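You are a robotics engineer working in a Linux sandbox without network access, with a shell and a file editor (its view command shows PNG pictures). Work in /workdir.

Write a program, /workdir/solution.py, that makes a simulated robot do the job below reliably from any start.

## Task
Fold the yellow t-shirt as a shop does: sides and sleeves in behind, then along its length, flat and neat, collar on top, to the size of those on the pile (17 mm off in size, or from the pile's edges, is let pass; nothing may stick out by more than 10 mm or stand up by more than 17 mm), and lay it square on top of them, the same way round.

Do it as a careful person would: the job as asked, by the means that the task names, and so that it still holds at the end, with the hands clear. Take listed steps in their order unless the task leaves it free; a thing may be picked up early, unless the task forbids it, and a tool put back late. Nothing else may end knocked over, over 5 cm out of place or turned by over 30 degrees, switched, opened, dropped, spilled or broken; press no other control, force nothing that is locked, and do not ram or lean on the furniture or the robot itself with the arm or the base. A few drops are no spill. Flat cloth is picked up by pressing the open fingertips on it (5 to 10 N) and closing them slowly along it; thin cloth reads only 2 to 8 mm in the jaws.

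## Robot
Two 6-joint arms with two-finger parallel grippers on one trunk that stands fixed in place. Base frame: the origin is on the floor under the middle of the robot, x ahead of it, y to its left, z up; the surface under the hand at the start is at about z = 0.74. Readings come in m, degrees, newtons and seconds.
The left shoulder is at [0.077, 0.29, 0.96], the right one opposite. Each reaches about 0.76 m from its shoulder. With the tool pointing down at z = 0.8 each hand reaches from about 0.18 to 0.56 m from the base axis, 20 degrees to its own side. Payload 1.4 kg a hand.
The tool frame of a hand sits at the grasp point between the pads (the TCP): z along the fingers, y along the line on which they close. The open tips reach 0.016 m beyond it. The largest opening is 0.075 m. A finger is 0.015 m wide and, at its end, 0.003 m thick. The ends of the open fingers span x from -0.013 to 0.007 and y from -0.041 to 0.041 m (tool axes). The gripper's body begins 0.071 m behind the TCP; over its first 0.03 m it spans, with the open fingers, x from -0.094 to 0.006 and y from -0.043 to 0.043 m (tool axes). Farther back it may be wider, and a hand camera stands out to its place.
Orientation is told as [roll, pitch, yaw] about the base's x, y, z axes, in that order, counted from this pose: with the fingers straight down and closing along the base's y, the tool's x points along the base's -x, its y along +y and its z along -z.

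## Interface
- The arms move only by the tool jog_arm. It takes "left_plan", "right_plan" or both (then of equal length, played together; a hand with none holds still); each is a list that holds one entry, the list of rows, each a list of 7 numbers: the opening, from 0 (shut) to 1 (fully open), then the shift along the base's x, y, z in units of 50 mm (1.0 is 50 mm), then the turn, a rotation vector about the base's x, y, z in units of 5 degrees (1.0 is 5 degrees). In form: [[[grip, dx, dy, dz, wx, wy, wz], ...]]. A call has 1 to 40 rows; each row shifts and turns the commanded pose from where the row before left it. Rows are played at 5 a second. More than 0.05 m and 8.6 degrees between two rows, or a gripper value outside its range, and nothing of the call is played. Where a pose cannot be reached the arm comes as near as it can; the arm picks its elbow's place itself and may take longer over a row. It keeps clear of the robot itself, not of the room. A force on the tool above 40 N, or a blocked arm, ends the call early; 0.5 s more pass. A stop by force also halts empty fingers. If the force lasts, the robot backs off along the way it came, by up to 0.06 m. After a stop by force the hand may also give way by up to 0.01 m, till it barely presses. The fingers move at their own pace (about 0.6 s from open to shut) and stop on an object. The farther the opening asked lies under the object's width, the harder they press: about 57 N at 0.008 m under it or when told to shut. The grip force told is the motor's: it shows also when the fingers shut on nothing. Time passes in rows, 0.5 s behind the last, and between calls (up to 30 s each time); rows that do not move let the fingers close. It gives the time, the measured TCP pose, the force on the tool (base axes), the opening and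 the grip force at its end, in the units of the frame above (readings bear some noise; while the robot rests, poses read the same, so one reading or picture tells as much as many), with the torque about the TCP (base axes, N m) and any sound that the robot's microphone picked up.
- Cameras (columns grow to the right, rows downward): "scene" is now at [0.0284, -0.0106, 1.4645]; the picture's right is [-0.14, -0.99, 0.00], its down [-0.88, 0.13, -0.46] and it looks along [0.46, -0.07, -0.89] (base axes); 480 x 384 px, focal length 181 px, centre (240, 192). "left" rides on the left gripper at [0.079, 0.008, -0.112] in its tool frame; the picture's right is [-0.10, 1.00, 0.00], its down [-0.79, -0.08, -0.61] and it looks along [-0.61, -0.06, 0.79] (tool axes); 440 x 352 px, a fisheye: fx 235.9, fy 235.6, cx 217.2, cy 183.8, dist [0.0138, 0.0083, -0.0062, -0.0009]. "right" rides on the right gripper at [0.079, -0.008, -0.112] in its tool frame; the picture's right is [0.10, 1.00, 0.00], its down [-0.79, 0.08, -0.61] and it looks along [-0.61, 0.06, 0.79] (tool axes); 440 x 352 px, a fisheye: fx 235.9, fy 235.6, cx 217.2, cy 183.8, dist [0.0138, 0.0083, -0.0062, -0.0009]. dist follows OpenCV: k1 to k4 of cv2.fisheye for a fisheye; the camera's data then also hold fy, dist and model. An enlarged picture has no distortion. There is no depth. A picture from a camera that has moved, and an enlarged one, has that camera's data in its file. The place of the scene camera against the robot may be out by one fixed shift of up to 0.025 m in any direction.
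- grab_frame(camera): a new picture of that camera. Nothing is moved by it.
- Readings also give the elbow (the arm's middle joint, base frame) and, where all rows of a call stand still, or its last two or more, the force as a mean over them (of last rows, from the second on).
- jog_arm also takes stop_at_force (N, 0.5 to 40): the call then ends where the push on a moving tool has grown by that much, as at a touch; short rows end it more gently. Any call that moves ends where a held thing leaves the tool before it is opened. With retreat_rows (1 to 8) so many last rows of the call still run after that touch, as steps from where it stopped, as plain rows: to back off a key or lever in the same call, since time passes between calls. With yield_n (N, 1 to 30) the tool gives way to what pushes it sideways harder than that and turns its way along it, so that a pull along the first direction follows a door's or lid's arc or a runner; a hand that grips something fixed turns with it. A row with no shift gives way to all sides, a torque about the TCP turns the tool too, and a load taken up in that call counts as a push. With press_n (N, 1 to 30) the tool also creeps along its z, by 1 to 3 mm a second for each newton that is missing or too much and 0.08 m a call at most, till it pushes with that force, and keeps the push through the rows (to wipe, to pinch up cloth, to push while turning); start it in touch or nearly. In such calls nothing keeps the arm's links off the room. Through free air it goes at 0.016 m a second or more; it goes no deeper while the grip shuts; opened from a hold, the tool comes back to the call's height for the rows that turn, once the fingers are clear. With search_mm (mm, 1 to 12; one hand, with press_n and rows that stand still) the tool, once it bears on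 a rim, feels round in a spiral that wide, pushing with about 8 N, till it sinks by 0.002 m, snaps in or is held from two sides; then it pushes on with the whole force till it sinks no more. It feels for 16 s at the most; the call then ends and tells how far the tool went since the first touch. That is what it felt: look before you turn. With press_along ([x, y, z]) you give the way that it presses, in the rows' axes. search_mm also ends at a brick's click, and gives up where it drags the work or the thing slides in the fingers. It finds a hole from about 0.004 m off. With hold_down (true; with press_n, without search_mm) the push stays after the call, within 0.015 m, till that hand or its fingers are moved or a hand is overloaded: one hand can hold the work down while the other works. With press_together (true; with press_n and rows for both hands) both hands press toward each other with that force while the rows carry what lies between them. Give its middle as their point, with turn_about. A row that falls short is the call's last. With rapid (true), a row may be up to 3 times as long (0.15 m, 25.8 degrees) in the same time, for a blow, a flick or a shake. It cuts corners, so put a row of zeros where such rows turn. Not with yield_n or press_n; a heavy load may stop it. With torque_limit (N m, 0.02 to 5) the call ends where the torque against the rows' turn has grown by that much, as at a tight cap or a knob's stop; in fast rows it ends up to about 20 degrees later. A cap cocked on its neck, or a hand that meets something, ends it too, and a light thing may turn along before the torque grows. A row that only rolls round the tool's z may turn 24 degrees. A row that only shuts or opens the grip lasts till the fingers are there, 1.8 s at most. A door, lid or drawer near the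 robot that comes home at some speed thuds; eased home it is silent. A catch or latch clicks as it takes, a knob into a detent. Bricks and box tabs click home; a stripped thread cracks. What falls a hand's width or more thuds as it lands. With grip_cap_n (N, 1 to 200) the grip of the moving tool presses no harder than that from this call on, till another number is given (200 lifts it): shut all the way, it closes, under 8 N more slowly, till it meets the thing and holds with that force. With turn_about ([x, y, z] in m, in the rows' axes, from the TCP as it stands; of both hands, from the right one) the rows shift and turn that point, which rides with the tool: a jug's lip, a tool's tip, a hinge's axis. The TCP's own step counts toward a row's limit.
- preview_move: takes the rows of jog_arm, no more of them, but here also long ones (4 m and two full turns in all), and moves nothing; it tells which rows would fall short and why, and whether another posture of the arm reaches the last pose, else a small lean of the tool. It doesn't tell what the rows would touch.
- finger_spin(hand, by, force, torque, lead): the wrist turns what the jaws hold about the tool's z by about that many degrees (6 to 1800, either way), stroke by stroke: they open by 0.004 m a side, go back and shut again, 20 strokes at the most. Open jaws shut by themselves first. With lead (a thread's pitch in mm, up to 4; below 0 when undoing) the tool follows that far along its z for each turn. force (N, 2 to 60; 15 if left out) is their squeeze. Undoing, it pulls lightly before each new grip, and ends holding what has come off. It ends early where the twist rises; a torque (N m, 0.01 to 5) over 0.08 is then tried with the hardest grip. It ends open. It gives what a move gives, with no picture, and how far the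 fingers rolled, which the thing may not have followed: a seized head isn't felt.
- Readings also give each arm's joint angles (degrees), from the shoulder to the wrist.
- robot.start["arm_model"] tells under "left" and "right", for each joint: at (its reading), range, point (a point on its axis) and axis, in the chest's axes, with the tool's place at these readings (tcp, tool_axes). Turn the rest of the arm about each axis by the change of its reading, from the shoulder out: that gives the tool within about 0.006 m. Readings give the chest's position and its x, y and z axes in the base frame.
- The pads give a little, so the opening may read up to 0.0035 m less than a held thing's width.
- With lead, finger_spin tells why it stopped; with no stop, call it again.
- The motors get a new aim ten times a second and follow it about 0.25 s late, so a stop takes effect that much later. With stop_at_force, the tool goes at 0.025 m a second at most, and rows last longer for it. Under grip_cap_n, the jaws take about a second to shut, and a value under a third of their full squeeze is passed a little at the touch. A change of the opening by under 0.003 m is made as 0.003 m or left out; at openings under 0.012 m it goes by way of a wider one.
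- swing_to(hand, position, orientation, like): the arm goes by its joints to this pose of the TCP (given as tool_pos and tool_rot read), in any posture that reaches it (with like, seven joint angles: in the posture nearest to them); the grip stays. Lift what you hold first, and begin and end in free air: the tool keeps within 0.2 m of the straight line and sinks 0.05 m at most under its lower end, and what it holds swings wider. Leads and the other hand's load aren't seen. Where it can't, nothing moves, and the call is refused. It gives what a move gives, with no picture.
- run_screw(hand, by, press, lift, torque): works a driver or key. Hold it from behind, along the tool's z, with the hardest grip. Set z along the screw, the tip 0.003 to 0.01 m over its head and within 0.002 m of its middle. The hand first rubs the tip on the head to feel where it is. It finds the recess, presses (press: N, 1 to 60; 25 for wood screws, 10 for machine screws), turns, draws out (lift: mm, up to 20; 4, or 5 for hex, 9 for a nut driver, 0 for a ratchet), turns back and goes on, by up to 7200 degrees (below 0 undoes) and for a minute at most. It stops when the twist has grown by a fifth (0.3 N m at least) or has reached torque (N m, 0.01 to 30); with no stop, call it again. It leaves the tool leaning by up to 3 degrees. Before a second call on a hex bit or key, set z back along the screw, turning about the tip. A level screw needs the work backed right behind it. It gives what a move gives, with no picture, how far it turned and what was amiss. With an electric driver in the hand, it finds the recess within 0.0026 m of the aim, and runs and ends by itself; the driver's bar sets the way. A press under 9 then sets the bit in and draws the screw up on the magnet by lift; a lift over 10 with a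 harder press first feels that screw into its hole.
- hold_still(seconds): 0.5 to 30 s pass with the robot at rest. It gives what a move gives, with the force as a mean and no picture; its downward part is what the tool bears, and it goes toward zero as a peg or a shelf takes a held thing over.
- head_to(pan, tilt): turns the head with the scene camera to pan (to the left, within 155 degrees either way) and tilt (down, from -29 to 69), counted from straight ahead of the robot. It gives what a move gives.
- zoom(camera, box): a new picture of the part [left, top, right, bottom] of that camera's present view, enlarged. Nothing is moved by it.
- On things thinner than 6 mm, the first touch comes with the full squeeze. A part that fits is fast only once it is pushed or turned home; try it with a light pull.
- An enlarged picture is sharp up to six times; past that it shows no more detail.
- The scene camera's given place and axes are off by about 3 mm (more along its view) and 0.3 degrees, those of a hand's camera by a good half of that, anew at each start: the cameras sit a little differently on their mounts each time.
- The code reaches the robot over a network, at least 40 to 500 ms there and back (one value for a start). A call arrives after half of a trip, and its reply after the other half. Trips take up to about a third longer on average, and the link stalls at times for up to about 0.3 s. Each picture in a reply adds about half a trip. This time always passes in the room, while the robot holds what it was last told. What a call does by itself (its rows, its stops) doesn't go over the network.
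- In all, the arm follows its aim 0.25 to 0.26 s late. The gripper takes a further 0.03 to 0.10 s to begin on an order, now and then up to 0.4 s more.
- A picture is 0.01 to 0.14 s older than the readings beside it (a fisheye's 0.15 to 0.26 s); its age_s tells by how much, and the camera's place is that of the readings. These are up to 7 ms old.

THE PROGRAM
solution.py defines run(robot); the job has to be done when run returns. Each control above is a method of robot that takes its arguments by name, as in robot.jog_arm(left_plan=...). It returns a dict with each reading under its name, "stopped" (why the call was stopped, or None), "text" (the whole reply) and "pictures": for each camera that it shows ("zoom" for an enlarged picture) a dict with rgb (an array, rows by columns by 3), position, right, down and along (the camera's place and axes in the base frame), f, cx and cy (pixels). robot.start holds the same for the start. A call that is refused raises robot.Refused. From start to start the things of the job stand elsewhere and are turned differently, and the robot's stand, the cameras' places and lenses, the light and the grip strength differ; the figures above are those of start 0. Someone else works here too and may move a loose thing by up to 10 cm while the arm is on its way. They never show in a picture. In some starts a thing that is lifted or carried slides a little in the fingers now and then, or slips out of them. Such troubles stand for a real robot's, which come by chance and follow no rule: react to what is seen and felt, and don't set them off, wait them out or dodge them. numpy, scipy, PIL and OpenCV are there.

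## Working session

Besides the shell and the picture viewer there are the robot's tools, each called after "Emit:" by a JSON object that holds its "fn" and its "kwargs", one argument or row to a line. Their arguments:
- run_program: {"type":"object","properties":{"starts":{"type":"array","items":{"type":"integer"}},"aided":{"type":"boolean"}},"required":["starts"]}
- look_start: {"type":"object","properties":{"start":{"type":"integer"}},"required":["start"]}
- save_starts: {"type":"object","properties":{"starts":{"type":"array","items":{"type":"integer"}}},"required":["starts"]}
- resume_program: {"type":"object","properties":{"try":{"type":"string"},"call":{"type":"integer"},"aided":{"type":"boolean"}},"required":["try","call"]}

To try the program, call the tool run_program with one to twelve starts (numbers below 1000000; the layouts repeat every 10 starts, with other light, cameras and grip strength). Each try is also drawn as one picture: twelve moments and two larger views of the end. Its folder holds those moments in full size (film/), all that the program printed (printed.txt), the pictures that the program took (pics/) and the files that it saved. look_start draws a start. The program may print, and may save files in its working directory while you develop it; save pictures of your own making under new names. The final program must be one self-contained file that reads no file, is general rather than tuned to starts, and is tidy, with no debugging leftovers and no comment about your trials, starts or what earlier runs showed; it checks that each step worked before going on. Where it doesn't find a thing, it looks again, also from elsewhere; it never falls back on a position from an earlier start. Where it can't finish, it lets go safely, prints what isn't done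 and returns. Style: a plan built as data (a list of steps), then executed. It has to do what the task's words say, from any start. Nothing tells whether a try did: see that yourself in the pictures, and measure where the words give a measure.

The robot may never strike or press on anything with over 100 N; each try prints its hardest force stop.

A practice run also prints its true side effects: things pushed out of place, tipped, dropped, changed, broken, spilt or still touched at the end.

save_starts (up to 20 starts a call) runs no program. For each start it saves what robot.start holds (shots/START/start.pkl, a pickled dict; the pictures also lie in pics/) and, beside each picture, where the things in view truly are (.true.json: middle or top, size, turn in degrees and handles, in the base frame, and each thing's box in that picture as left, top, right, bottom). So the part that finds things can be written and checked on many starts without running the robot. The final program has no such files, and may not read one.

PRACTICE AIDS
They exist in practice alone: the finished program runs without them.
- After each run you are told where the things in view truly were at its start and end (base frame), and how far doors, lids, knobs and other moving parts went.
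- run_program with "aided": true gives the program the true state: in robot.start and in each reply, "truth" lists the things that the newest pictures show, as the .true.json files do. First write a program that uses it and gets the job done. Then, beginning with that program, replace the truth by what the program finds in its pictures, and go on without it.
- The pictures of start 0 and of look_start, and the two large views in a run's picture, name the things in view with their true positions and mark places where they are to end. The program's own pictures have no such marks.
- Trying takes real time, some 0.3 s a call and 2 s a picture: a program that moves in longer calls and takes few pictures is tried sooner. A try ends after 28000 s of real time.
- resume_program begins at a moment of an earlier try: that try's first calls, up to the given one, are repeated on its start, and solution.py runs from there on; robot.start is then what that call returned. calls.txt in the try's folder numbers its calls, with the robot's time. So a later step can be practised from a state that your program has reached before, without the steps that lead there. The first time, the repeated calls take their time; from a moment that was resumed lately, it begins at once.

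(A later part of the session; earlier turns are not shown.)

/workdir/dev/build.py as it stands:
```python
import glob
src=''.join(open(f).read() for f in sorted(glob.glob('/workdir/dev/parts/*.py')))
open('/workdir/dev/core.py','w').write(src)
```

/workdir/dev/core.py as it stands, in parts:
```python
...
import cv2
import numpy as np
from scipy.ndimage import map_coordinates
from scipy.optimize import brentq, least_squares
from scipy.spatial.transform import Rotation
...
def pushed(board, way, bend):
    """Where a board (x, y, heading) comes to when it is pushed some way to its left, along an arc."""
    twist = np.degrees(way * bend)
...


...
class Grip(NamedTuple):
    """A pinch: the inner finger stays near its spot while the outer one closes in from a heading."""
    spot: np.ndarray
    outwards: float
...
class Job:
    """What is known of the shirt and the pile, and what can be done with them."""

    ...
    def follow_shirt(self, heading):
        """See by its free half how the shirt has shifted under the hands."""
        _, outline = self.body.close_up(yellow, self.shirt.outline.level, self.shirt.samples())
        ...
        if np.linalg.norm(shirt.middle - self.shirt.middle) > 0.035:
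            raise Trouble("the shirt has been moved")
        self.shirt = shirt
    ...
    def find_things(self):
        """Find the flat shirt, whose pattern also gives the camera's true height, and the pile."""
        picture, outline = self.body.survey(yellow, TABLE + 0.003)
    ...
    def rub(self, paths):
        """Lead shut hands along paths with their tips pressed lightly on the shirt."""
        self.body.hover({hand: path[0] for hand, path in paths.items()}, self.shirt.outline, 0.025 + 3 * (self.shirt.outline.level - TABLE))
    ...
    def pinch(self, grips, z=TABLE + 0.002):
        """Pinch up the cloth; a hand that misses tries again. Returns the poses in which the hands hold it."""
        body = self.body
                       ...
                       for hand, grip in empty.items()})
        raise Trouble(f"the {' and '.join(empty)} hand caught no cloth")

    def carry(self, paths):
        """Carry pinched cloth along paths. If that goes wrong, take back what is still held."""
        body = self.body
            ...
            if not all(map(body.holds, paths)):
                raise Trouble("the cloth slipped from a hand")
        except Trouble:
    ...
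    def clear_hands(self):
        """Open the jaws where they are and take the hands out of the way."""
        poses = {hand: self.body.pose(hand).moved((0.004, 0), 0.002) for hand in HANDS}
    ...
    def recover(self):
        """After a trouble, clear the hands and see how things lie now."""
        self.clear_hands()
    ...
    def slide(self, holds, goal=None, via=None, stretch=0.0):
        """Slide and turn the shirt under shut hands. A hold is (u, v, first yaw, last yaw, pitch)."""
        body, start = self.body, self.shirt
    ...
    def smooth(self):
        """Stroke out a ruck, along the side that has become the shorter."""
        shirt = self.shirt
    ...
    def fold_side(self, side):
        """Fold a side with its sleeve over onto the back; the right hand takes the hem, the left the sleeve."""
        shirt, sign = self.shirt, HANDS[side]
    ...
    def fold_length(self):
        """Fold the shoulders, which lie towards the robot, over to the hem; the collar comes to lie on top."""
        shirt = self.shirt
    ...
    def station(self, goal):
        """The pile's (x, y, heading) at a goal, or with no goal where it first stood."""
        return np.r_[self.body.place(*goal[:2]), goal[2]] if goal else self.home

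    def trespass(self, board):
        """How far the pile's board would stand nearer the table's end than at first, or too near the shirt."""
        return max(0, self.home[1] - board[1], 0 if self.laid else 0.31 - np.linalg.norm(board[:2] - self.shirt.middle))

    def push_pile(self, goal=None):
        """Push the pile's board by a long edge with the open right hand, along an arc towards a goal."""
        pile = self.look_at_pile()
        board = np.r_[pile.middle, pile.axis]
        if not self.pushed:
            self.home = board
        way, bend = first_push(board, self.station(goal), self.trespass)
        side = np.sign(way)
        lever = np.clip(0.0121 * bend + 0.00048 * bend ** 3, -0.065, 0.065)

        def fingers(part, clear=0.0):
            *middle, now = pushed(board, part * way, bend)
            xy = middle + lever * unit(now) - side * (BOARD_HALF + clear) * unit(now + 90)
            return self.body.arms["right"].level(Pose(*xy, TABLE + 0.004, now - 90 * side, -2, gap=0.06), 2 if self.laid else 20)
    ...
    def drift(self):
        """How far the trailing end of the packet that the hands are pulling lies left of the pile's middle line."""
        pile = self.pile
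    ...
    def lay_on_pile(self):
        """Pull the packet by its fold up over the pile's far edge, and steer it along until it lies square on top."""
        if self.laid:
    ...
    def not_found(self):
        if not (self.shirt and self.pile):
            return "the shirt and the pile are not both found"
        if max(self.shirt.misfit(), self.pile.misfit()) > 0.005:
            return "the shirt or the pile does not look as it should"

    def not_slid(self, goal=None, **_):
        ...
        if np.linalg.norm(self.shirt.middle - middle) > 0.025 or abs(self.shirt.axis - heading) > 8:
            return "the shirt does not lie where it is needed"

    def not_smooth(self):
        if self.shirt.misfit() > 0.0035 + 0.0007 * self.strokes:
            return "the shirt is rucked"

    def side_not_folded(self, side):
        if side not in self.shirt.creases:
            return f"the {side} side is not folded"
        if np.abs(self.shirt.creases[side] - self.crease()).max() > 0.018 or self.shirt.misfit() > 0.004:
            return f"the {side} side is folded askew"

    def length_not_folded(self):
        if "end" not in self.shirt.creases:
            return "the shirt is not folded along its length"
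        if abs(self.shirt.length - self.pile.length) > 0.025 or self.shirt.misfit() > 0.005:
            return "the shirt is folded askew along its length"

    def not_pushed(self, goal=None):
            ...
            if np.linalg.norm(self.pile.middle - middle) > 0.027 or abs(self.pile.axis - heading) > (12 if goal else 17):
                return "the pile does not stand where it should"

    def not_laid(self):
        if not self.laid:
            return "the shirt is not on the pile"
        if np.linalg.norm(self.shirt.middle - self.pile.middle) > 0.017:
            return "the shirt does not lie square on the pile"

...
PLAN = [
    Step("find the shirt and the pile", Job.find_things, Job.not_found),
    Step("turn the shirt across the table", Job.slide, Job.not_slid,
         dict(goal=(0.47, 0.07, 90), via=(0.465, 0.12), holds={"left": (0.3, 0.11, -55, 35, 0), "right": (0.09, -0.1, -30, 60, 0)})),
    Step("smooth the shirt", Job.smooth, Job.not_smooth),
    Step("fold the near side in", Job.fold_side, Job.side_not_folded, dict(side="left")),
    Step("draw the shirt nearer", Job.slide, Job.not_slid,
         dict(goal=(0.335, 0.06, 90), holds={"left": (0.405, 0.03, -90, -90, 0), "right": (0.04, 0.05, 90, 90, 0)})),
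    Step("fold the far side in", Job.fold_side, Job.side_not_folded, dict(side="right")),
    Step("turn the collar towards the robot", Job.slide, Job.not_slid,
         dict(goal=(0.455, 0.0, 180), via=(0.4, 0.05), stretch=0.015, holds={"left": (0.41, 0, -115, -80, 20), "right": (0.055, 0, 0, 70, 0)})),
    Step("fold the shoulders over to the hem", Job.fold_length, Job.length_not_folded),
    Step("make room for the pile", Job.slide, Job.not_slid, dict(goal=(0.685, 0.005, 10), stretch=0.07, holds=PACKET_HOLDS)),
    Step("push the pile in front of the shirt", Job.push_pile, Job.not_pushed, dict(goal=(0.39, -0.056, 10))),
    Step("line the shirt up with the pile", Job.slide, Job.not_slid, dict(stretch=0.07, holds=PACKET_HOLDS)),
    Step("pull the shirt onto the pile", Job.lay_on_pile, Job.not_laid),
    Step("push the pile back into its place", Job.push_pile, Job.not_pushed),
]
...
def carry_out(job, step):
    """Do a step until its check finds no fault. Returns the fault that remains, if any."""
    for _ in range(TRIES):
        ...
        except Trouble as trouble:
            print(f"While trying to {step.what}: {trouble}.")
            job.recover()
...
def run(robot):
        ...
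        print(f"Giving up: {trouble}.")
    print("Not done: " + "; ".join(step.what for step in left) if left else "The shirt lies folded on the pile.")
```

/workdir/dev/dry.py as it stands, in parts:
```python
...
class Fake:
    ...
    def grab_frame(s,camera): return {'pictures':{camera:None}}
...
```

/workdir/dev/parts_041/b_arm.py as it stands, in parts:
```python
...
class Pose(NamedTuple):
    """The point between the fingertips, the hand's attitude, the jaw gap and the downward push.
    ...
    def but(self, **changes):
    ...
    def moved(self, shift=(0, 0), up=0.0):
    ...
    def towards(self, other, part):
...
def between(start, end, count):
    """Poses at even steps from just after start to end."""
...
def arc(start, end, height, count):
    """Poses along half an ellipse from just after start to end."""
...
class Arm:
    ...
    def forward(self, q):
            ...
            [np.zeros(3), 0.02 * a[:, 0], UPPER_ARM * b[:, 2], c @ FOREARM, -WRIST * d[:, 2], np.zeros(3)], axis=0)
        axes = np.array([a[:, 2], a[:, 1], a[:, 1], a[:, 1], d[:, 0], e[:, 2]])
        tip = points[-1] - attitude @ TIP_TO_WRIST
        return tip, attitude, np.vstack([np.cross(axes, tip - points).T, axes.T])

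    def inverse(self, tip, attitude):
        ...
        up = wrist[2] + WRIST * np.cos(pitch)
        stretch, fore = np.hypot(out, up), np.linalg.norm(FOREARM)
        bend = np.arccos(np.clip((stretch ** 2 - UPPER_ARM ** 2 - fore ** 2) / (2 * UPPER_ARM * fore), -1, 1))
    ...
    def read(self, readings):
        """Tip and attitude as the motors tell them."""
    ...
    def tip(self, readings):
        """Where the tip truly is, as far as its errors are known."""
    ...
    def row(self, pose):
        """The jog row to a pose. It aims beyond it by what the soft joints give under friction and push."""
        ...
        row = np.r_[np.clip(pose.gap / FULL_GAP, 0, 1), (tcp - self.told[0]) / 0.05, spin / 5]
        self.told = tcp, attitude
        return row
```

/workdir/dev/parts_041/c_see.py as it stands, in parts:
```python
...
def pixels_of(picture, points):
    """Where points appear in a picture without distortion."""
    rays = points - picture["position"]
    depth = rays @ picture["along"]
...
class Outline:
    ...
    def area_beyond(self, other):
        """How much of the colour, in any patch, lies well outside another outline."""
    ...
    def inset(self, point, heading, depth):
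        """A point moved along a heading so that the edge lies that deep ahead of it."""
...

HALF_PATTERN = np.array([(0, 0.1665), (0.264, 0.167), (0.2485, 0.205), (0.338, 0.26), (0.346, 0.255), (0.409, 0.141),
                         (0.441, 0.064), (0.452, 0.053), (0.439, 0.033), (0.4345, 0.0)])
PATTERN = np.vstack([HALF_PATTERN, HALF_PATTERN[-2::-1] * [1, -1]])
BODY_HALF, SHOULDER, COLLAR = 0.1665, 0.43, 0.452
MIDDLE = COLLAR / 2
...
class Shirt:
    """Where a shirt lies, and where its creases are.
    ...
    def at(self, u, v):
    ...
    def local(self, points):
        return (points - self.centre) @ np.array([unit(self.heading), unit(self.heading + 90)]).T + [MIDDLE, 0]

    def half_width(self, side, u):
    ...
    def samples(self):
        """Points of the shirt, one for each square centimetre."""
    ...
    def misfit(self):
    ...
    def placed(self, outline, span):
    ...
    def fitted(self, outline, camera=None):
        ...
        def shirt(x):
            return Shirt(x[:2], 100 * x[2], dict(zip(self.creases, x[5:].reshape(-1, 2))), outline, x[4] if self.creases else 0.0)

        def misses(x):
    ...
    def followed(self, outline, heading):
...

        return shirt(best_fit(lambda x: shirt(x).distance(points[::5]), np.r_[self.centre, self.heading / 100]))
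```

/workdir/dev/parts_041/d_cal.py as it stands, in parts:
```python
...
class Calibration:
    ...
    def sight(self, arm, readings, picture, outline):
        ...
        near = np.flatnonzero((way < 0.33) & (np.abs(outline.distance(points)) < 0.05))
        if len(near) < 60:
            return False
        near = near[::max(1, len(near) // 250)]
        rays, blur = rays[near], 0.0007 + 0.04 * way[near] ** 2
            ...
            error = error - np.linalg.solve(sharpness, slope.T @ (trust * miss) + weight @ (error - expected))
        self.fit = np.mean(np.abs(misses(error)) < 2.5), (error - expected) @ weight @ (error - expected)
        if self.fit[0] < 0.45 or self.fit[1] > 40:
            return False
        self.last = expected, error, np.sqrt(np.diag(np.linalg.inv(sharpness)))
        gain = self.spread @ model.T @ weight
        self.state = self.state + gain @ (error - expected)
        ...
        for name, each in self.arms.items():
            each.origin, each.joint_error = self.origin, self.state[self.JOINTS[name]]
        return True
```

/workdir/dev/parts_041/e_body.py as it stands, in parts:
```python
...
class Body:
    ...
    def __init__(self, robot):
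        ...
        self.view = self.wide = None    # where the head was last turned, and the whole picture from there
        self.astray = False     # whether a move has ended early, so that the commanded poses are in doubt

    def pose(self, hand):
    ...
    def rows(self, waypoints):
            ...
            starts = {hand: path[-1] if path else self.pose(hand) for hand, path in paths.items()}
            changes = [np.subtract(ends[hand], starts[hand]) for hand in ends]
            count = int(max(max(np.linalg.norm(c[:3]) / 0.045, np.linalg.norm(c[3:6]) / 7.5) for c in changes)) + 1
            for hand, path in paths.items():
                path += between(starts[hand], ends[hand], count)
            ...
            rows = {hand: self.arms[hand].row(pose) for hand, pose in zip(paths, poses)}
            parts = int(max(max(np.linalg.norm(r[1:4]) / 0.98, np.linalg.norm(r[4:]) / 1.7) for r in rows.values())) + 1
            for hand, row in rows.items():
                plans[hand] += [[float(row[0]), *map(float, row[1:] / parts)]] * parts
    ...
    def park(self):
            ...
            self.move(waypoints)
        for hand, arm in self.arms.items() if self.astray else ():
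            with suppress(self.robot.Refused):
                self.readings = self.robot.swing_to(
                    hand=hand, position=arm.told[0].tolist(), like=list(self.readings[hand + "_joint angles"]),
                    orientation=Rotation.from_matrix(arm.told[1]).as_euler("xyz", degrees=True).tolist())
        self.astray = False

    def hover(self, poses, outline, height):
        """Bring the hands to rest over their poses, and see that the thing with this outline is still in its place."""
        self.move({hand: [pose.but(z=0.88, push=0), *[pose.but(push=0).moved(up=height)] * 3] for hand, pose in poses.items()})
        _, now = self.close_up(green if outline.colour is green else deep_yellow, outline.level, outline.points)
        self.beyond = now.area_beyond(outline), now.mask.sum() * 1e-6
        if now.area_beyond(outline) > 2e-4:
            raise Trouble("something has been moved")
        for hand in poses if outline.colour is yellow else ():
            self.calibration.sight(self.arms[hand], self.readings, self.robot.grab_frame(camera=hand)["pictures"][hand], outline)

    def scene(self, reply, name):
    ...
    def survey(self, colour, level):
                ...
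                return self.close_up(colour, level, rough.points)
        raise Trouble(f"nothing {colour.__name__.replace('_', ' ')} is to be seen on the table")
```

View /workdir/dev/m.png

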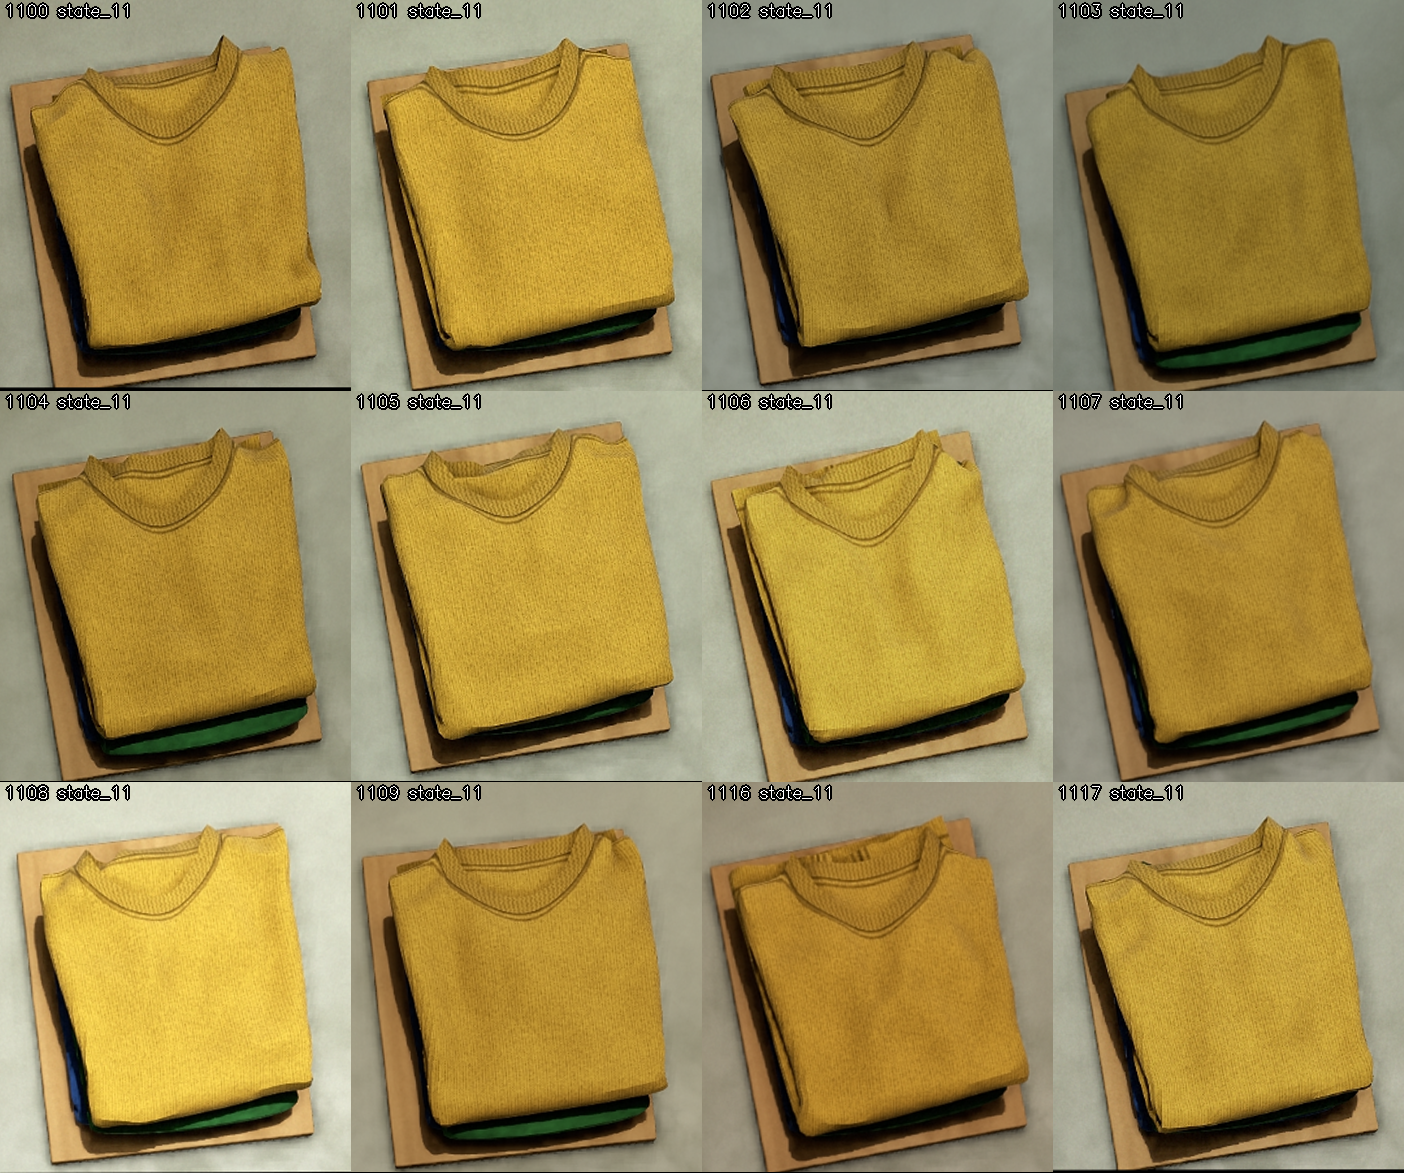

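```bash
cd /workdir; cat > dev/parts/a_head.py <<'E'
"""Fold the yellow t-shirt as a shop does and lay it square on the pile.

The shirt is folded on the table. As only one hand reaches the pile, its board is then pushed in front of the
robot, the packet is pulled up onto it with both hands, and the board is pushed back into its place.

Lengths are in metres and angles in degrees, unless a name says otherwise. Headings count from straight ahead
to the left. On a shirt, u runs from the hem to the collar and v to the left of that.
"""
from contextlib import suppress
from dataclasses import dataclass, field, replace
from itertools import product
from typing import Callable, NamedTuple

import cv2
import numpy as np
from scipy.ndimage import map_coordinates
from scipy.optimize import brentq, least_squares
from scipy.spatial.transform import Rotation

TABLE = 0.74
HANDS = {"left": 1, "right": -1}


class Trouble(Exception):
    """A step did not go as it should, but may be tried again."""


class Impasse(Exception):
    """A step did not go as it should, and cannot be mended."""


def unit(heading):
    return np.array([np.cos(np.radians(heading)), np.sin(np.radians(heading))])


def axes(heading):
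    """The directions along a heading and to its left, as rows."""
    return np.array([unit(heading), unit(heading + 90)])


def heading_of(vector):
    return float(np.degrees(np.arctan2(vector[1], vector[0])))


def wrapped(angle):
    return (angle + 180) % 360 - 180


def turn(axis, radians):
    """Rotation matrix about the x, y or z axis."""
    c, s = np.cos(radians), np.sin(radians)
    return np.array({"x": [[1, 0, 0], [0, c, -s], [0, s, c]],
                     "y": [[c, 0, s], [0, 1, 0], [-s, 0, c]],
                     "z": [[c, -s, 0], [s, c, 0], [0, 0, 1]]}[axis])


E
python - <<'E'
import re
def sub(f,pairs):
    p='/workdir/dev/parts/'+f;s=open(p).read()
    for a,b in pairs:
        assert s.count(a)==1,(f,a,s.count(a));s=s.replace(a,b)
    open(p,'w').write(s)
sub('b_arm.py',[
('''        axes = np.array([a[:, 2], a[:, 1], a[:, 1], a[:, 1], d[:, 0], e[:, 2]])
''','''        hinges = np.array([a[:, 2], a[:, 1], a[:, 1], a[:, 1], d[:, 0], e[:, 2]])
'''),
('np.vstack([np.cross(axes, tip - points).T, axes.T])','np.vstack([np.cross(hinges, tip - points).T, hinges.T])'),
('''        self.told = tcp, attitude
        return row

''','''        self.told = tcp, attitude
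        return row


'''),
])
sub('c_see.py',[
('''HALF_PATTERN = np.array([(0, 0.1665), (0.264, 0.167), (0.2485, 0.205), (0.338, 0.26), (0.346, 0.255), (0.409, 0.141),
                         (0.441, 0.064), (0.452, 0.053), (0.439, 0.033), (0.4345, 0.0)])
''','''HALF_PATTERN = np.array([(0, 0.1665), (0.264, 0.167), (0.2485, 0.205), (0.338, 0.26), (0.346, 0.255),
                         (0.409, 0.141), (0.441, 0.064), (0.452, 0.053), (0.439, 0.033), (0.4345, 0.0)])
'''),
('(points - self.centre) @ np.array([unit(self.heading), unit(self.heading + 90)]).T + [MIDDLE, 0]','(points - self.centre) @ axes(self.heading).T + [MIDDLE, 0]'),
('''            return Shirt(x[:2], 100 * x[2], dict(zip(self.creases, x[5:].reshape(-1, 2))), outline, x[4] if self.creases else 0.0)
''','''            creases = dict(zip(self.creases, x[5:].reshape(-1, 2)))
            return Shirt(x[:2], 100 * x[2], creases, outline, x[4] if creases else 0.0)
'''),
('''self.heading / 100]))

''','''self.heading / 100]))


'''),
])
sub('d_cal.py',[
('''        if len(near) < 60:
            return False
''','''        if len(near) < 60:
            return
'''),
('''        self.fit = np.mean(np.abs(misses(error)) < 2.5), (error - expected) @ weight @ (error - expected)
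        if self.fit[0] < 0.45 or self.fit[1] > 40:
            return False
        self.last = expected, error, np.sqrt(np.diag(np.linalg.inv(sharpness)))
''','''        if np.mean(np.abs(misses(error)) < 2.5) < 0.45 or (error - expected) @ weight @ (error - expected) > 40:
            return
'''),
('''self.state[self.JOINTS[name]]
        return True
''','''self.state[self.JOINTS[name]]
'''),
])
sub('e_body.py',[
('''        self.astray = False     # whether a move has ended early, so that the commanded poses are in doubt
''','''        self.astray = False             # whether a move has ended early, so that the commanded poses are in doubt
'''),
('''            changes = [np.subtract(ends[hand], starts[hand]) for hand in ends]
            count = int(max(max(np.linalg.norm(c[:3]) / 0.045, np.linalg.norm(c[3:6]) / 7.5) for c in changes)) + 1
''','''            changes = [np.subtract(ends[hand], starts[hand]) for hand in ends]
            count = 1 + int(max(max(norm(c[:3]) / 0.045, norm(c[3:6]) / 7.5) for c in changes))
'''),
('''            parts = int(max(max(np.linalg.norm(r[1:4]) / 0.98, np.linalg.norm(r[4:]) / 1.7) for r in rows.values())) + 1
''','''            parts = 1 + int(max(max(norm(row[1:4]) / 0.98, norm(row[4:]) / 1.7) for row in rows.values()))
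'''),
('''        """Bring the hands to rest over their poses, and see that the thing with this outline is still in its place."""
        self.move({hand: [pose.but(z=0.88, push=0), *[pose.but(push=0).moved(up=height)] * 3] for hand, pose in poses.items()})
        _, now = self.close_up(green if outline.colour is green else deep_yellow, outline.level, outline.points)
        self.beyond = now.area_beyond(outline), now.mask.sum() * 1e-6
        if now.area_beyond(outline) > 2e-4:
            raise Trouble("something has been moved")
        for hand in poses if outline.colour is yellow else ():
            self.calibration.sight(self.arms[hand], self.readings, self.robot.grab_frame(camera=hand)["pictures"][hand], outline)
''','''        """Bring the hands to rest over their poses, and see that the thing with this outline is still in place."""
        self.move({hand: [pose.but(z=0.88, push=0), *[pose.but(push=0).moved(up=height)] * 3]
                   for hand, pose in poses.items()})
        _, now = self.close_up(green if outline.colour is green else deep_yellow, outline.level, outline.points)
        if now.area_beyond(outline) > 4e-4:
            raise Trouble("something has been moved")
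        if outline.colour is yellow:
            for hand in poses:
                picture = self.robot.grab_frame(camera=hand)["pictures"][hand]
                self.calibration.sight(self.arms[hand], self.readings, picture, outline)
'''),
('''        for hand, arm in self.arms.items() if self.astray else ():
            with suppress(self.robot.Refused):
                self.readings = self.robot.swing_to(
                    hand=hand, position=arm.told[0].tolist(), like=list(self.readings[hand + "_joint angles"]),
                    orientation=Rotation.from_matrix(arm.told[1]).as_euler("xyz", degrees=True).tolist())
        self.astray = False
''','''        if self.astray:
            for hand, arm in self.arms.items():
                with suppress(self.robot.Refused):
                    self.readings = self.robot.swing_to(
                        hand=hand, position=arm.told[0].tolist(), like=list(self.readings[hand + "_joint angles"]),
                        orientation=Rotation.from_matrix(arm.told[1]).as_euler("xyz", degrees=True).tolist())
            self.astray = False
'''),
('''is to be seen on the table")

''','''is to be seen on the table")


'''),
])
import glob
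for f in glob.glob('/workdir/dev/parts/[b-e]*.py'):
    s=open(f).read();s=s.replace('np.linalg.norm(','norm(').rstrip('\n')+'\n\n\n';open(f,'w').write(s)
sub('a_head.py',[('import numpy as np\n','import numpy as np\nfrom numpy.linalg import norm\n')])
E
cat > dev/parts/f_job.py <<'E'
# ---------------------------------------------------------------------------------------------
# The pile's board

PILE_TOP = TABLE + 0.045                        # level of the pile's outline
LAID_TOP = PILE_TOP + 0.028                     # the same with the yellow shirt on it
BOARD_HALF = 0.11
BOARD_LEEWAY = np.array([0.025, 0.025, 12])     # how near to a goal (x, y, heading) the board is to come
TIGHTEST_BEND = 3.7                             # radians a metre, for the board pushed by one hand


def pushed(board, way, bend):
    """Where a board (x, y, heading) comes to when it is pushed some way to its left, along an arc."""
    twist = np.degrees(way * bend)
    return board + np.r_[way * np.sinc(twist / 360) * unit(board[2] + twist / 2 + 90), twist]


def lever_for(bend):
    """How far from the middle of its edge the board has to be pushed to run along an arc of that bend."""
    return np.clip(0.0121 * bend + 0.00048 * bend ** 3, -0.065, 0.065)


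def first_push(board, goal, trespass):
    """Way and bend of the first of the fewest pushes that bring a board to a goal, with no stop that trespasses."""
    def misses(pushes):
        stops = [board]
        for way, bend in pushes.reshape(-1, 2):
            stops.append(pushed(stops[-1], way, bend))
        effort = pushes * np.resize([1.5, 0.04], len(pushes))
        return np.r_[effort, (stops[-1] - goal) / BOARD_LEEWAY, [trespass(stop) / 0.01 for stop in stops[1:-1]]]

    for count in 1, 2, 3:
        limits = np.tile([0.6, TIGHTEST_BEND], count)
        fits = [least_squares(misses, np.ravel(guess), bounds=(-limits, limits), x_scale=limits)
                for guess in product([(0.1, 0), (-0.1, 0)], repeat=count)]
        best = min(fits, key=lambda fit: fit.cost)
        if np.abs(best.fun[2 * count:]).max() < 0.6:
            break
    pushes = best.x.reshape(-1, 2)
    way, bend = next((push for push in pushes if abs(push[0]) > 0.025), pushes[np.abs(pushes[:, 0]).argmax()])
    return way / 2 if abs(way) > 0.26 else way, bend


# ---------------------------------------------------------------------------------------------
# The job

# Side folds
HEM_GRIP = 0.022, 0.036             # how far inside the hem and the side it is taken
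SLEEVE_GRIP = 0.352, 0.176          # u and v; taken there, the sleeve folds back on itself
WIDTH_ALLOWANCE = -0.009, 0.005     # on the pile's width, at the hem (which spreads later) and at the shoulder

# Length fold
SHOULDER_GRIP = 0.402, 0.03         # u, and how far inside the side crease
SHOULDER_SPLAY = 40                 # between the shirt's axis and the line along which the jaws close
ABOVE_HEM = 0.412                   # the u that comes to lie over the hem

# Laying
FOLD_GRIP = 0.03, 0.028             # how far inside the fold and the side the packet is taken
FOLD_BITE = 0.02                    # how far the fold then reaches beyond the fingertips

# The way out of the cloth: distance, height, and the part of the hand's roll that is left
WAY_OUT = [(0, 0, 1)] * 3 + [(0.012, 0, 0.9), (0.024, 0.003, 0.7), (0.034, 0.015, 0.5), (0.038, 0.06, 0.3)]


class Grip(NamedTuple):
    """A pinch: the inner finger stays near its spot while the outer one closes in from a heading."""
    spot: np.ndarray
    outwards: float
    yaw: float
    gap: float
    pitch: float = 0.0
    dip: float = 0.0        # how far the jaws tilt, so that the outer finger stands lower
    push: float = 6.0

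    def pose(self, gap, z):
        out, up = max(gap / 2, 0.002) * unit(self.dip)
        roll = -self.dip * np.sign(wrapped(self.outwards - self.yaw))
        return Pose(*self.spot + out * unit(self.outwards), z + up, self.yaw, self.pitch, roll, gap, self.push)

    def firmer(self):
        return self._replace(spot=self.spot - 0.004 * unit(self.outwards), gap=self.gap + 0.008, push=self.push + 1)


class Job:
    """What is known of the shirt and the pile, and what can be done with them."""

    def __init__(self, robot):
        self.body = Body(robot)
        self.shirt = self.pile = None
        self.hoped = None           # the shirt as it will be if the fold that is under way comes off
        self.home = None            # the pile's (x, y, heading) before it was first pushed
        self.strokes = 0
        self.laid = False
        self.seat = np.zeros(2)     # how far along and across the laid shirt lies off the pile's middle

    # Looking

    def look_at_shirt(self):
        shirts = [shirt for shirt in (self.hoped, self.shirt) if shirt]
        _, outline = self.body.survey(yellow, TABLE + (0.003, 0.006, 0.009, 0.018)[len(shirts[0].creases)])
        likelier = min(shirts, key=lambda shirt: abs(len(shirt.samples()) * 1e-4 - outline.area))
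        self.shirt, _ = likelier.placed(outline, 30 if "end" in likelier.creases else 60).fitted(outline)
        self.hoped = None
        return self.shirt

    def follow_shirt(self, heading):
        """See by its free half how the shirt has shifted under the hands."""
        _, outline = self.body.close_up(yellow, self.shirt.outline.level, self.shirt.samples())
        shirt = self.shirt.followed(outline, heading)
        if norm(shirt.middle - self.shirt.middle) > 0.035:
            raise Trouble("the shirt has been moved")
        self.shirt = shirt
        return shirt

    def top_of_pile(self):
        """The uppermost shirt on the pile."""
        _, outline = self.body.survey(*((deep_yellow, LAID_TOP) if self.laid else (green, PILE_TOP)))
        creases = {"left": (0.09, 0.09), "right": (0.09, 0.09), "end": (MIDDLE, MIDDLE)}
        guess = Shirt(np.zeros(2), self.pile.axis if self.pile else 0.0, creases)
        return guess.placed(outline, 30 if self.laid else 80).fitted(outline)[0]

    def look_at_pile(self):
        top = self.top_of_pile()
        self.pile = replace(top, centre=top.centre - self.seat @ axes(top.axis))
        return self.pile

    def drift(self):
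        """How far the trailing end of the packet that the hands are pulling lies left of the pile's middle line."""
        pile = self.pile
        reach = np.vstack([pile.samples(), pile.samples() + 0.08 * unit(pile.axis)])
        _, outline = self.body.close_up(deep_yellow, LAID_TOP, reach)
        if outline.area < 0.015:
            return 0.0
        along, across = axes(pile.axis) @ (outline.points - pile.middle).T
        return np.percentile(across[np.abs(along.max() - along - 0.068) < 0.033], [5, 95]).mean()

    # Handling cloth

    def rub(self, paths):
        """Lead shut hands along paths with their tips pressed lightly on the shirt."""
        outline = self.shirt.outline
        self.body.hover({hand: path[0] for hand, path in paths.items()}, outline, 0.025 + 3 * (outline.level - TABLE))
        waypoints = {}
        for hand, path in paths.items():
            first, last = path[0].but(push=0), path[-1].but(push=0)
            waypoints[hand] = [*(first.moved(up=up) for up in (0.016, 0.007, 0)), *path, path[-1],
                               *(last.moved(up=up) for up in (0, 0.02, 0.06))]
        self.body.move(waypoints)

    def pinch(self, grips, z):
        """Pinch up the cloth; a hand that misses tries again. Returns the poses in which the hands hold it."""
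        body = self.body
        body.hover({hand: grip.pose(grip.gap, z) for hand, grip in grips.items()}, self.shirt.outline,
                   0.03 + 0.002 * max(grip.pitch for grip in grips.values()))
        empty = grips
        for _ in range(3):
            waypoints = {}
            for hand, grip in empty.items():
                opened, shut = grip.pose(grip.gap, z), grip.pose(0, z)
                touching = opened.but(push=0)
                waypoints[hand] = [*(touching.moved(up=up) for up in (0.03, 0.018, 0.011, 0.006, 0.002)),
                                   *between(touching, opened, 3), *between(opened, shut, 6), shut, shut]
            body.move(waypoints)
            empty = {hand: grip.firmer() for hand, grip in empty.items() if not body.holds(hand)}
            if not empty:
                return {hand: Pose(*body.tip(hand)[:2], z + 0.002, *body.pose(hand)[3:6]) for hand in grips}
            body.move({hand: [pose.but(push=0).moved(up=0.025) for pose in (body.pose(hand), grip.pose(grip.gap, z))]
                       for hand, grip in empty.items()})
        raise Trouble(f"the {' and '.join(empty)} hand caught no cloth")

    def carry(self, paths):
        """Carry pinched cloth along paths. If that goes wrong, take back what is still held."""
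        body = self.body
        try:
            body.move(paths)
            if not all(map(body.holds, paths)):
                raise Trouble("the cloth slipped from a hand")
        except Trouble:
            if any(map(body.holds, paths)):
                distances = sum(norm(np.array(path)[:, :3] - body.tip(hand), axis=1) for hand, path in paths.items())
                body.move({hand: [pose.moved(up=0 if body.holds(hand) else 0.03) for pose in path[distances.argmin()::-1]]
                           for hand, path in paths.items()})
            raise

    def let_go(self, away):
        """Open the jaws a little and draw the fingers out along the cloth, each hand towards its heading."""
        waypoints = {}
        for hand, heading in away.items():
            pose = self.body.pose(hand).but(gap=0.018)
            waypoints[hand] = [pose.moved(out * unit(heading), up).but(roll=part * pose.roll)
                               for out, up, part in WAY_OUT]
        self.body.move(waypoints)

    def clear_hands(self):
        """Open the jaws where they are and take the hands out of the way."""
        poses = {hand: self.body.pose(hand).moved((0.004, 0), 0.002) for hand in HANDS}
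        with suppress(Trouble):
            self.body.move({hand: [pose.but(gap=max(pose.gap, 0.018), push=0)] * 3 for hand, pose in poses.items()})
        self.body.park()

    def recover(self):
        """After a trouble, clear the hands and see how things lie now."""
        self.clear_hands()
        if self.shirt and self.pile:
            self.look_at_pile()
            if not self.laid:
                self.look_at_shirt()

    # Goals

    def berth(self, goal):
        """The shirt's middle and heading at a goal (x, y, heading), or with no goal in line behind the pile."""
        if goal:
            return self.body.place(*goal[:2]), goal[2]
        return self.pile.middle + 0.297 * unit(self.pile.axis), self.pile.axis

    def station(self, goal):
        """The pile's (x, y, heading) at a goal, or with no goal where it first stood."""
        return np.r_[self.body.place(*goal[:2]), goal[2]] if goal else self.home

    def trespass(self, board):
        """How far the pile's board would stand nearer the table's end than at first, or too near the shirt."""
        return max(0, self.home[1] - board[1], 0 if self.laid else 0.31 - norm(board[:2] - self.shirt.middle))

    def crease(self):
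        """How far from the middle line a side's crease belongs, at the hem and at the shoulder."""
        return (self.pile.width + np.array(WIDTH_ALLOWANCE)) / 2

    # Steps

    def find_things(self):
        """Find the flat shirt, whose pattern also gives the camera's true height, and the pile."""
        picture, outline = self.body.survey(yellow, TABLE + 0.003)
        self.shirt, rise = Shirt(np.zeros(2), 0.0).placed(outline, 180).fitted(outline, picture["position"])
        self.body.camera_rise += rise
        self.look_at_shirt()
        self.look_at_pile()

    def slide(self, holds, goal=None, via=None, stretch=0.0):
        """Slide and turn the shirt under shut hands. A hold is (u, v, first yaw, last yaw, pitch)."""
        start = self.shirt
        middle, heading = self.berth(goal)
        twist = heading - start.axis
        lag, share = 7 * np.clip(twist / 30, -1, 1), min(1, abs(twist) / 60)
        stops = [np.r_[start.middle, 0], np.r_[middle, twist + lag], np.r_[middle, twist]]
        if via and share == 1:
            stops.insert(1, np.r_[self.body.place(*via), 0.45 * twist])
        states = stops[:1]
        for a, b in zip(stops, stops[1:]):
            states += list(np.linspace(a, b, 2 + int(max(norm((b - a)[:2]) / 0.025, abs(b - a)[2] / 6.5)))[1:])
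        level = TABLE + (0.012 if "end" in start.creases else 0.003)
        paths = {}
        for hand, (u, v, first, last, pitch) in holds.items():
            spoke = start.at(u, v + start.across(u)) - start.middle
            yaws = np.linspace(last + share * (first - last), last, len(states))
            paths[hand] = [Pose(*state[:2] + (1 + stretch * min(k / 2, 1)) * spoke @ axes(state[2]), level, yaws[k], pitch,
                                push=3.0) for k, state in enumerate(states)]
        self.rub(paths)
        self.shirt = replace(start, heading=start.heading + twist, centre=start.centre + middle - start.middle)
        self.look_at_shirt()

    def smooth(self):
        """Stroke out a ruck, along the side that has become the shorter."""
        shirt = self.shirt
        u, v = shirt.local(shirt.outline.points).T
        sides = {sign: u[np.abs(sign * v - 0.12) < 0.02] for sign in (1, -1)}
        sign = min(sides, key=lambda sign: np.ptp(sides[sign]) if len(sides[sign]) else 0)
        paths = {}
        for hand, u in ("left", 0.345), ("right", 0.085):
            pose = Pose(*shirt.at(u, 0.11 * sign), TABLE + 0.003, -60 * HANDS[hand], push=3.0)
            paths[hand] = [pose, *between(pose, pose.moved(0.025 * HANDS[hand] * unit(shirt.heading)), 6)]
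        self.rub(paths)
        self.strokes += 1
        self.look_at_shirt()

    def fold_side(self, side):
        """Fold a side with its sleeve over onto the back; the right hand takes the hem, the left the sleeve."""
        shirt, sign = self.shirt, HANDS[side]
        if side in shirt.creases:
            raise Impasse(self.side_not_folded(side))
        outwards = shirt.heading + 90 * sign
        hem = shirt.at(HEM_GRIP[0], sign * (BODY_HALF - HEM_GRIP[1]))
        hem = shirt.outline.inset(shirt.outline.inset(hem, shirt.heading + 180, HEM_GRIP[0]), outwards, HEM_GRIP[1])
        sleeve = shirt.at(SLEEVE_GRIP[0], sign * SLEEVE_GRIP[1])
        held = self.pinch({"right": Grip(hem, outwards, shirt.heading, gap=0.045),
                           "left": Grip(sleeve, outwards, shirt.heading - 180, gap=0.05)}, TABLE + 0.002)
        shirt, crease = self.follow_shirt(outwards + 180), self.crease()
        for other in shirt.creases.values():
            crease += np.clip(crease - other, -0.008, 0.008)
        self.hoped = replace(shirt, creases={**shirt.creases, side: crease})
        inwards = shirt.heading - sign * (90 - heading_of([SHOULDER, crease[1] - crease[0]]))
        paths = {}
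        for hand, slack, thickness in ("right", -0.0036, 0.004), ("left", 0.016, 0.008):
            u, v = shirt.local(held[hand].xy)
            travel = 2 * (sign * v - self.hoped.half_width(side, u)) - slack
            end = held[hand].moved(travel * unit(inwards)).but(z=TABLE + 0.014 + thickness * len(self.hoped.creases))
            paths[hand] = arc(held[hand], end, 0.4 * travel, 12)
        self.carry(paths)
        self.let_go({hand: inwards for hand in held})
        self.look_at_shirt()

    def fold_length(self):
        """Fold the shoulders, which lie towards the robot, over to the hem; the collar comes to lie on top."""
        shirt = self.shirt
        if "end" in shirt.creases:
            raise Impasse(self.length_not_folded())
        grips, (u, inset) = {}, SHOULDER_GRIP
        for hand, side in ("left", "right"), ("right", "left"):
            sign = HANDS[hand]
            spot = shirt.at(u, HANDS[side] * (shirt.half_width(side, u) - inset))
            outwards = shirt.axis - sign * SHOULDER_SPLAY
            grips[hand] = Grip(shirt.outline.inset(spot, shirt.axis - 90 * sign, inset), outwards,
                               wrapped(outwards + 90 * sign), gap=0.052, pitch=34, dip=7)
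        held = self.pinch(grips, TABLE + 0.007)
        shirt = self.follow_shirt(shirt.axis - 180)
        axis, crease = shirt.axis - 180.7, (shirt.hem + ABOVE_HEM) / 2
        creases = {"left": shirt.creases["right"], "right": shirt.creases["left"], "end": (crease, crease)}
        self.hoped = replace(shirt, heading=shirt.heading - 180, creases=creases)
        paths = {}
        for hand, pose in held.items():
            sign = HANDS[hand]
            apart = sign * unit(axis + 90)
            travel = 2 * (shirt.at(crease, shirt.across(crease)) - pose.xy) @ unit(axis)
            end = pose.moved(travel * unit(axis) + 0.008 * apart)
            end = end.but(z=TABLE + 0.022, yaw=axis - sign * (90 - SHOULDER_SPLAY), roll=-8 * sign)
            over = arc(pose.moved(up=0.015), end, 0.36 * travel, 18)
            # The hands draw together on the way, so that the sleeves swing in and not out.
            slacks = 0.012 * np.sin(np.linspace(0, np.pi, len(over) + 1)[1:]) ** 2
            paths[hand] = [pose.moved(up=0.008), *(each.moved(-slack * apart) for each, slack in zip(over, slacks))]
        self.carry(paths)
        self.let_go({hand: axis + sign * SHOULDER_SPLAY for hand, sign in HANDS.items()})
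        self.look_at_shirt()

    def push_pile(self, goal=None):
        """Push the pile's board by a long edge with the open right hand, along an arc towards a goal."""
        pile = self.look_at_pile()
        board, untouched = np.r_[pile.middle, pile.axis], self.home is None
        home = board if untouched else self.home
        way, bend = first_push(board, self.station(goal), lambda stop: self.trespass(stop, home))
        side = np.sign(way)

        def fingers(part, clear=0.0):
            *middle, heading = pushed(board, part * way, bend)
            xy = middle + np.array([lever_for(bend), -side * (BOARD_HALF + clear)]) @ axes(heading)
            pose = Pose(*xy, TABLE + 0.004, heading - 90 * side, pitch=-2, gap=0.06)
            return self.body.arms["right"].level(pose, 2 if self.laid else 20)

        before = fingers(0, 0.036)
        self.body.hover({"right": before}, pile.outline, 0.1)
        self.home = home
        path = [fingers(part ** 1.3) for part in np.linspace(0, 1, 4 + int(abs(way) / 0.011))]
        self.body.move({"right": [*(before.moved(up=up) for up in (0.03, 0.015, 0.007, 0.003, 0)),
                                  *between(before, path[0], 7), *path, path[-1],
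                                  fingers(1, 0.027), fingers(1, 0.034).moved(up=0.1)]})
        self.pile = replace(pile, heading=pile.heading + np.degrees(way * bend))
        self.look_at_pile()

    def lay_on_pile(self):
        """Pull the packet by its fold up over the pile's far edge, and steer it along until it lies square on top."""
        if self.laid:
            raise Impasse(self.not_laid())
        pile, shirt = self.look_at_pile(), self.look_at_shirt()
        grips, outwards = {}, shirt.axis + 180
        for hand, sign in HANDS.items():
            u = shirt.end(sign * 0.07) + FOLD_GRIP[0]
            spot = shirt.at(u, sign * (shirt.half_width(hand, u) - FOLD_GRIP[1]))
            spot = shirt.outline.inset(spot, outwards, FOLD_GRIP[0])
            spot = shirt.outline.inset(spot, shirt.axis + 90 * sign, FOLD_GRIP[1])
            grips[hand] = Grip(spot, outwards, shirt.axis - 90 * sign, gap=0.05, pitch=32, dip=6)
        held = self.pinch(grips, TABLE + 0.004)

        def holding(hand, short, height, steer=0.0):
            """A hand's pose at a height over the pile, while the packet is still short of its place."""
            sign, heading = HANDS[hand], pile.axis + steer
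            across = (held[hand].xy - shirt.middle) @ unit(shirt.axis + 90) + 0.004 * sign
            xy = pile.middle + (short + FOLD_BITE - shirt.length / 2) * unit(pile.axis) + across * unit(heading + 90)
            return Pose(*xy, PILE_TOP + height, heading - 90 * sign, grips[hand].pitch, sign * (32 - 60 * short))

        paths = {}
        for hand, pose in held.items():
            rim = holding(hand, pile.length - FOLD_BITE, 0.082)
            raised = pose.towards(rim, 0.4).but(z=rim.z - 0.02)
            paths[hand] = [pose.moved(up=0.01), *between(pose.moved(up=0.02), raised, 4), *between(raised, rim, 3),
                           *between(rim, holding(hand, 0.032, 0.06), 16)]
        self.carry(paths)
        self.laid = True
        steer = np.clip(-heading_of([0.2, self.drift()]), -10, 10)
        self.carry({hand: between(self.body.pose(hand), holding(hand, 0, 0.046, steer), 5) for hand in HANDS})
        self.let_go({hand: pile.axis + 180 for hand in HANDS})
        self.shirt = self.top_of_pile()
        self.seat = axes(pile.axis) @ (self.shirt.middle - pile.middle)

    # Checks: each tells what is still wrong, if anything

    def not_found(self):
        if not (self.shirt and self.pile):
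            return "the shirt and the pile are not both found"
        if max(self.shirt.misfit(), self.pile.misfit()) > 0.005:
            return "the shirt or the pile does not look as it should"

    def not_slid(self, goal=None, **_):
        middle, heading = self.berth(goal)
        if norm(self.shirt.middle - middle) > 0.025 or abs(self.shirt.axis - heading) > 8:
            return "the shirt does not lie where it is needed"

    def not_smooth(self):
        if self.shirt.misfit() > 0.0035 + 0.0007 * self.strokes:
            return "the shirt is rucked"

    def side_not_folded(self, side):
        if side not in self.shirt.creases:
            return f"the {side} side is not folded"
        if np.abs(self.shirt.creases[side] - self.crease()).max() > 0.025 or self.shirt.misfit() > 0.004:
            return f"the {side} side is folded askew"

    def length_not_folded(self):
        if "end" not in self.shirt.creases:
            return "the shirt is not folded along its length"
        if abs(self.shirt.length - self.pile.length) > 0.025 or self.shirt.misfit() > 0.005:
            return "the shirt is folded askew along its length"

    def not_pushed(self, goal=None):
        station = self.station(goal)
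        if station is not None:
            if norm(self.pile.middle - station[:2]) > 0.027 or abs(self.pile.axis - station[2]) > (12 if goal else 17):
                return "the pile does not stand where it should"

    def not_laid(self):
        if not self.laid:
            return "the shirt is not on the pile"
        if np.abs(self.seat).max() > 0.017 or abs(self.shirt.axis - self.pile.axis) > 10:
            return "the shirt does not lie square on the pile"


# ---------------------------------------------------------------------------------------------
# The plan

class Step(NamedTuple):
    what: str
    action: Callable
    fault: Callable
    settings: dict = {}


PACKET_HOLDS = {"left": (0.31, 0.062, -75, -75, 32), "right": (0.31, -0.062, 78, 78, 32)}
PUT_BACK = Step("push the pile back into its place", Job.push_pile, Job.not_pushed)
PLAN = [
    Step("find the shirt and the pile", Job.find_things, Job.not_found),
    Step("turn the shirt across the table", Job.slide, Job.not_slid,
         dict(goal=(0.47, 0.07, 90), via=(0.465, 0.12),
              holds={"left": (0.3, 0.11, -55, 35, 0), "right": (0.09, -0.1, -30, 60, 0)})),
    Step("smooth the shirt", Job.smooth, Job.not_smooth),
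    Step("fold the near side in", Job.fold_side, Job.side_not_folded, dict(side="left")),
    Step("draw the shirt nearer", Job.slide, Job.not_slid,
         dict(goal=(0.335, 0.06, 90), holds={"left": (0.405, 0.03, -90, -90, 0), "right": (0.04, 0.05, 90, 90, 0)})),
    Step("fold the far side in", Job.fold_side, Job.side_not_folded, dict(side="right")),
    Step("turn the collar towards the robot", Job.slide, Job.not_slid,
         dict(goal=(0.455, 0.0, 180), via=(0.4, 0.05), stretch=0.015,
              holds={"left": (0.41, 0, -115, -80, 20), "right": (0.055, 0, 0, 70, 0)})),
    Step("fold the shoulders over to the hem", Job.fold_length, Job.length_not_folded),
    Step("make room for the pile", Job.slide, Job.not_slid,
         dict(goal=(0.685, 0.005, 10), stretch=0.07, holds=PACKET_HOLDS)),
    Step("push the pile in front of the shirt", Job.push_pile, Job.not_pushed, dict(goal=(0.39, -0.056, 10))),
    Step("line the shirt up with the pile", Job.slide, Job.not_slid, dict(stretch=0.07, holds=PACKET_HOLDS)),
    Step("pull the shirt onto the pile", Job.lay_on_pile, Job.not_laid),
    PUT_BACK,
]
TRIES = 9


def carry_out(job, step):
    """Do a step until its check finds no fault. Returns the fault that remains, if any."""
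    try:
        for _ in range(TRIES):
            if not step.fault(job, **step.settings):
                break
            try:
                step.action(job, **step.settings)
            except Trouble as trouble:
                print(f"While trying to {step.what}: {trouble}.")
                job.recover()
    except (Trouble, Impasse, job.body.robot.Refused) as trouble:
        return str(trouble)
    return step.fault(job, **step.settings)


def run(robot):
    job = Job(robot)
    for number, step in enumerate(PLAN):
        fault = carry_out(job, step)
        if fault:
            with suppress(Trouble):
                job.clear_hands()
            undone = PLAN[number:]
            if step is not PUT_BACK and not carry_out(job, PUT_BACK):
                undone.remove(PUT_BACK)
            print(f"Giving up: {fault}. Not done: {'; '.join(step.what for step in undone)}.")
            return
    print("The shirt lies folded on the pile.")
E
python - <<'E'
p='/workdir/dev/parts/f_job.py';s=open(p).read()
s=s.replace('''    def trespass(self, board):
        """How far the pile's board would stand nearer the table's end than at first, or too near the shirt."""
        return max(0, self.home[1] - board[1], 0 if self.laid else 0.31 - norm(board[:2] - self.shirt.middle))

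''','')
s=s.replace('''        board, untouched = np.r_[pile.middle, pile.axis], self.home is None
        home = board if untouched else self.home
        way, bend = first_push(board, self.station(goal), lambda stop: self.trespass(stop, home))
        side = np.sign(way)
''','''        board = np.r_[pile.middle, pile.axis]
        home = board if self.home is None else self.home

        def trespass(stop):
            """How far the board would stand nearer the table's end than at first, or too near the shirt."""
            return max(0, home[1] - stop[1], 0 if self.laid else 0.31 - norm(stop[:2] - self.shirt.middle))

        way, bend = first_push(board, self.station(goal), trespass)
        side = np.sign(way)
''')
open(p,'w').write(s)
E
python dev/build.py; awk 'length>120{print FILENAME": "FNR": "length}' dev/parts/*.py; python -m pyflakes dev/core.py 2>&1 | head; python dev/dry.py 'range(10)' 2>&1 | tail -40
```

```text
dev/parts/f_job.py: 180: 122
dev/parts/f_job.py: 251: 123
python3.13: No module named pyflakes
0 pushes [(np.float64(0.19), np.float64(-0.2)), (np.float64(0.19), np.float64(-0.2))] end [4. 1. 2.] gap 36 None
Traceback (most recent call last):
  File "/workdir/dev/dry.py", line 106, in <module>
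    st.action(job,**st.settings)
    ~~~~~~~~~^^^^^^^^^^^^^^^^^^^
  File "/workdir/dev/core.py", line 1043, in lay_on_pile
    self.shirt = self.top_of_pile()
                 ~~~~~~~~~~~~~~~~^^
  File "/workdir/dev/core.py", line 769, in top_of_pile
    _, outline = self.body.survey(*((deep_yellow, LAID_TOP) if self.laid else (green, PILE_TOP)))
                 ~~~~~~~~~~~~~~~~^^^^^^^^^^^^^^^^^^^^^^^^^^^^^^^^^^^^^^^^^^^^^^^^^^^^^^^^^^^^^^^^
  File "/workdir/dev/core.py", line 647, in survey
    self.wide = self.scene(self.robot.grab_frame(camera="scene"), "scene")
                ~~~~~~~~~~^^^^^^^^^^^^^^^^^^^^^^^^^^^^^^^^^^^^^^^^^^^^^^^^
  File "/workdir/dev/core.py", line 629, in scene
    return {**picture, "position": np.add(picture["position"], [0, 0, self.camera_rise])}
           ^^^^^^^^^^^^^^^^^^^^^^^^^^^^^^^^^^^^^^^^^^^^^^^^^^^^^^^^^^^^^^^^^^^^^^^^^^^^^^
TypeError: 'NoneType' object is not a mapping
```

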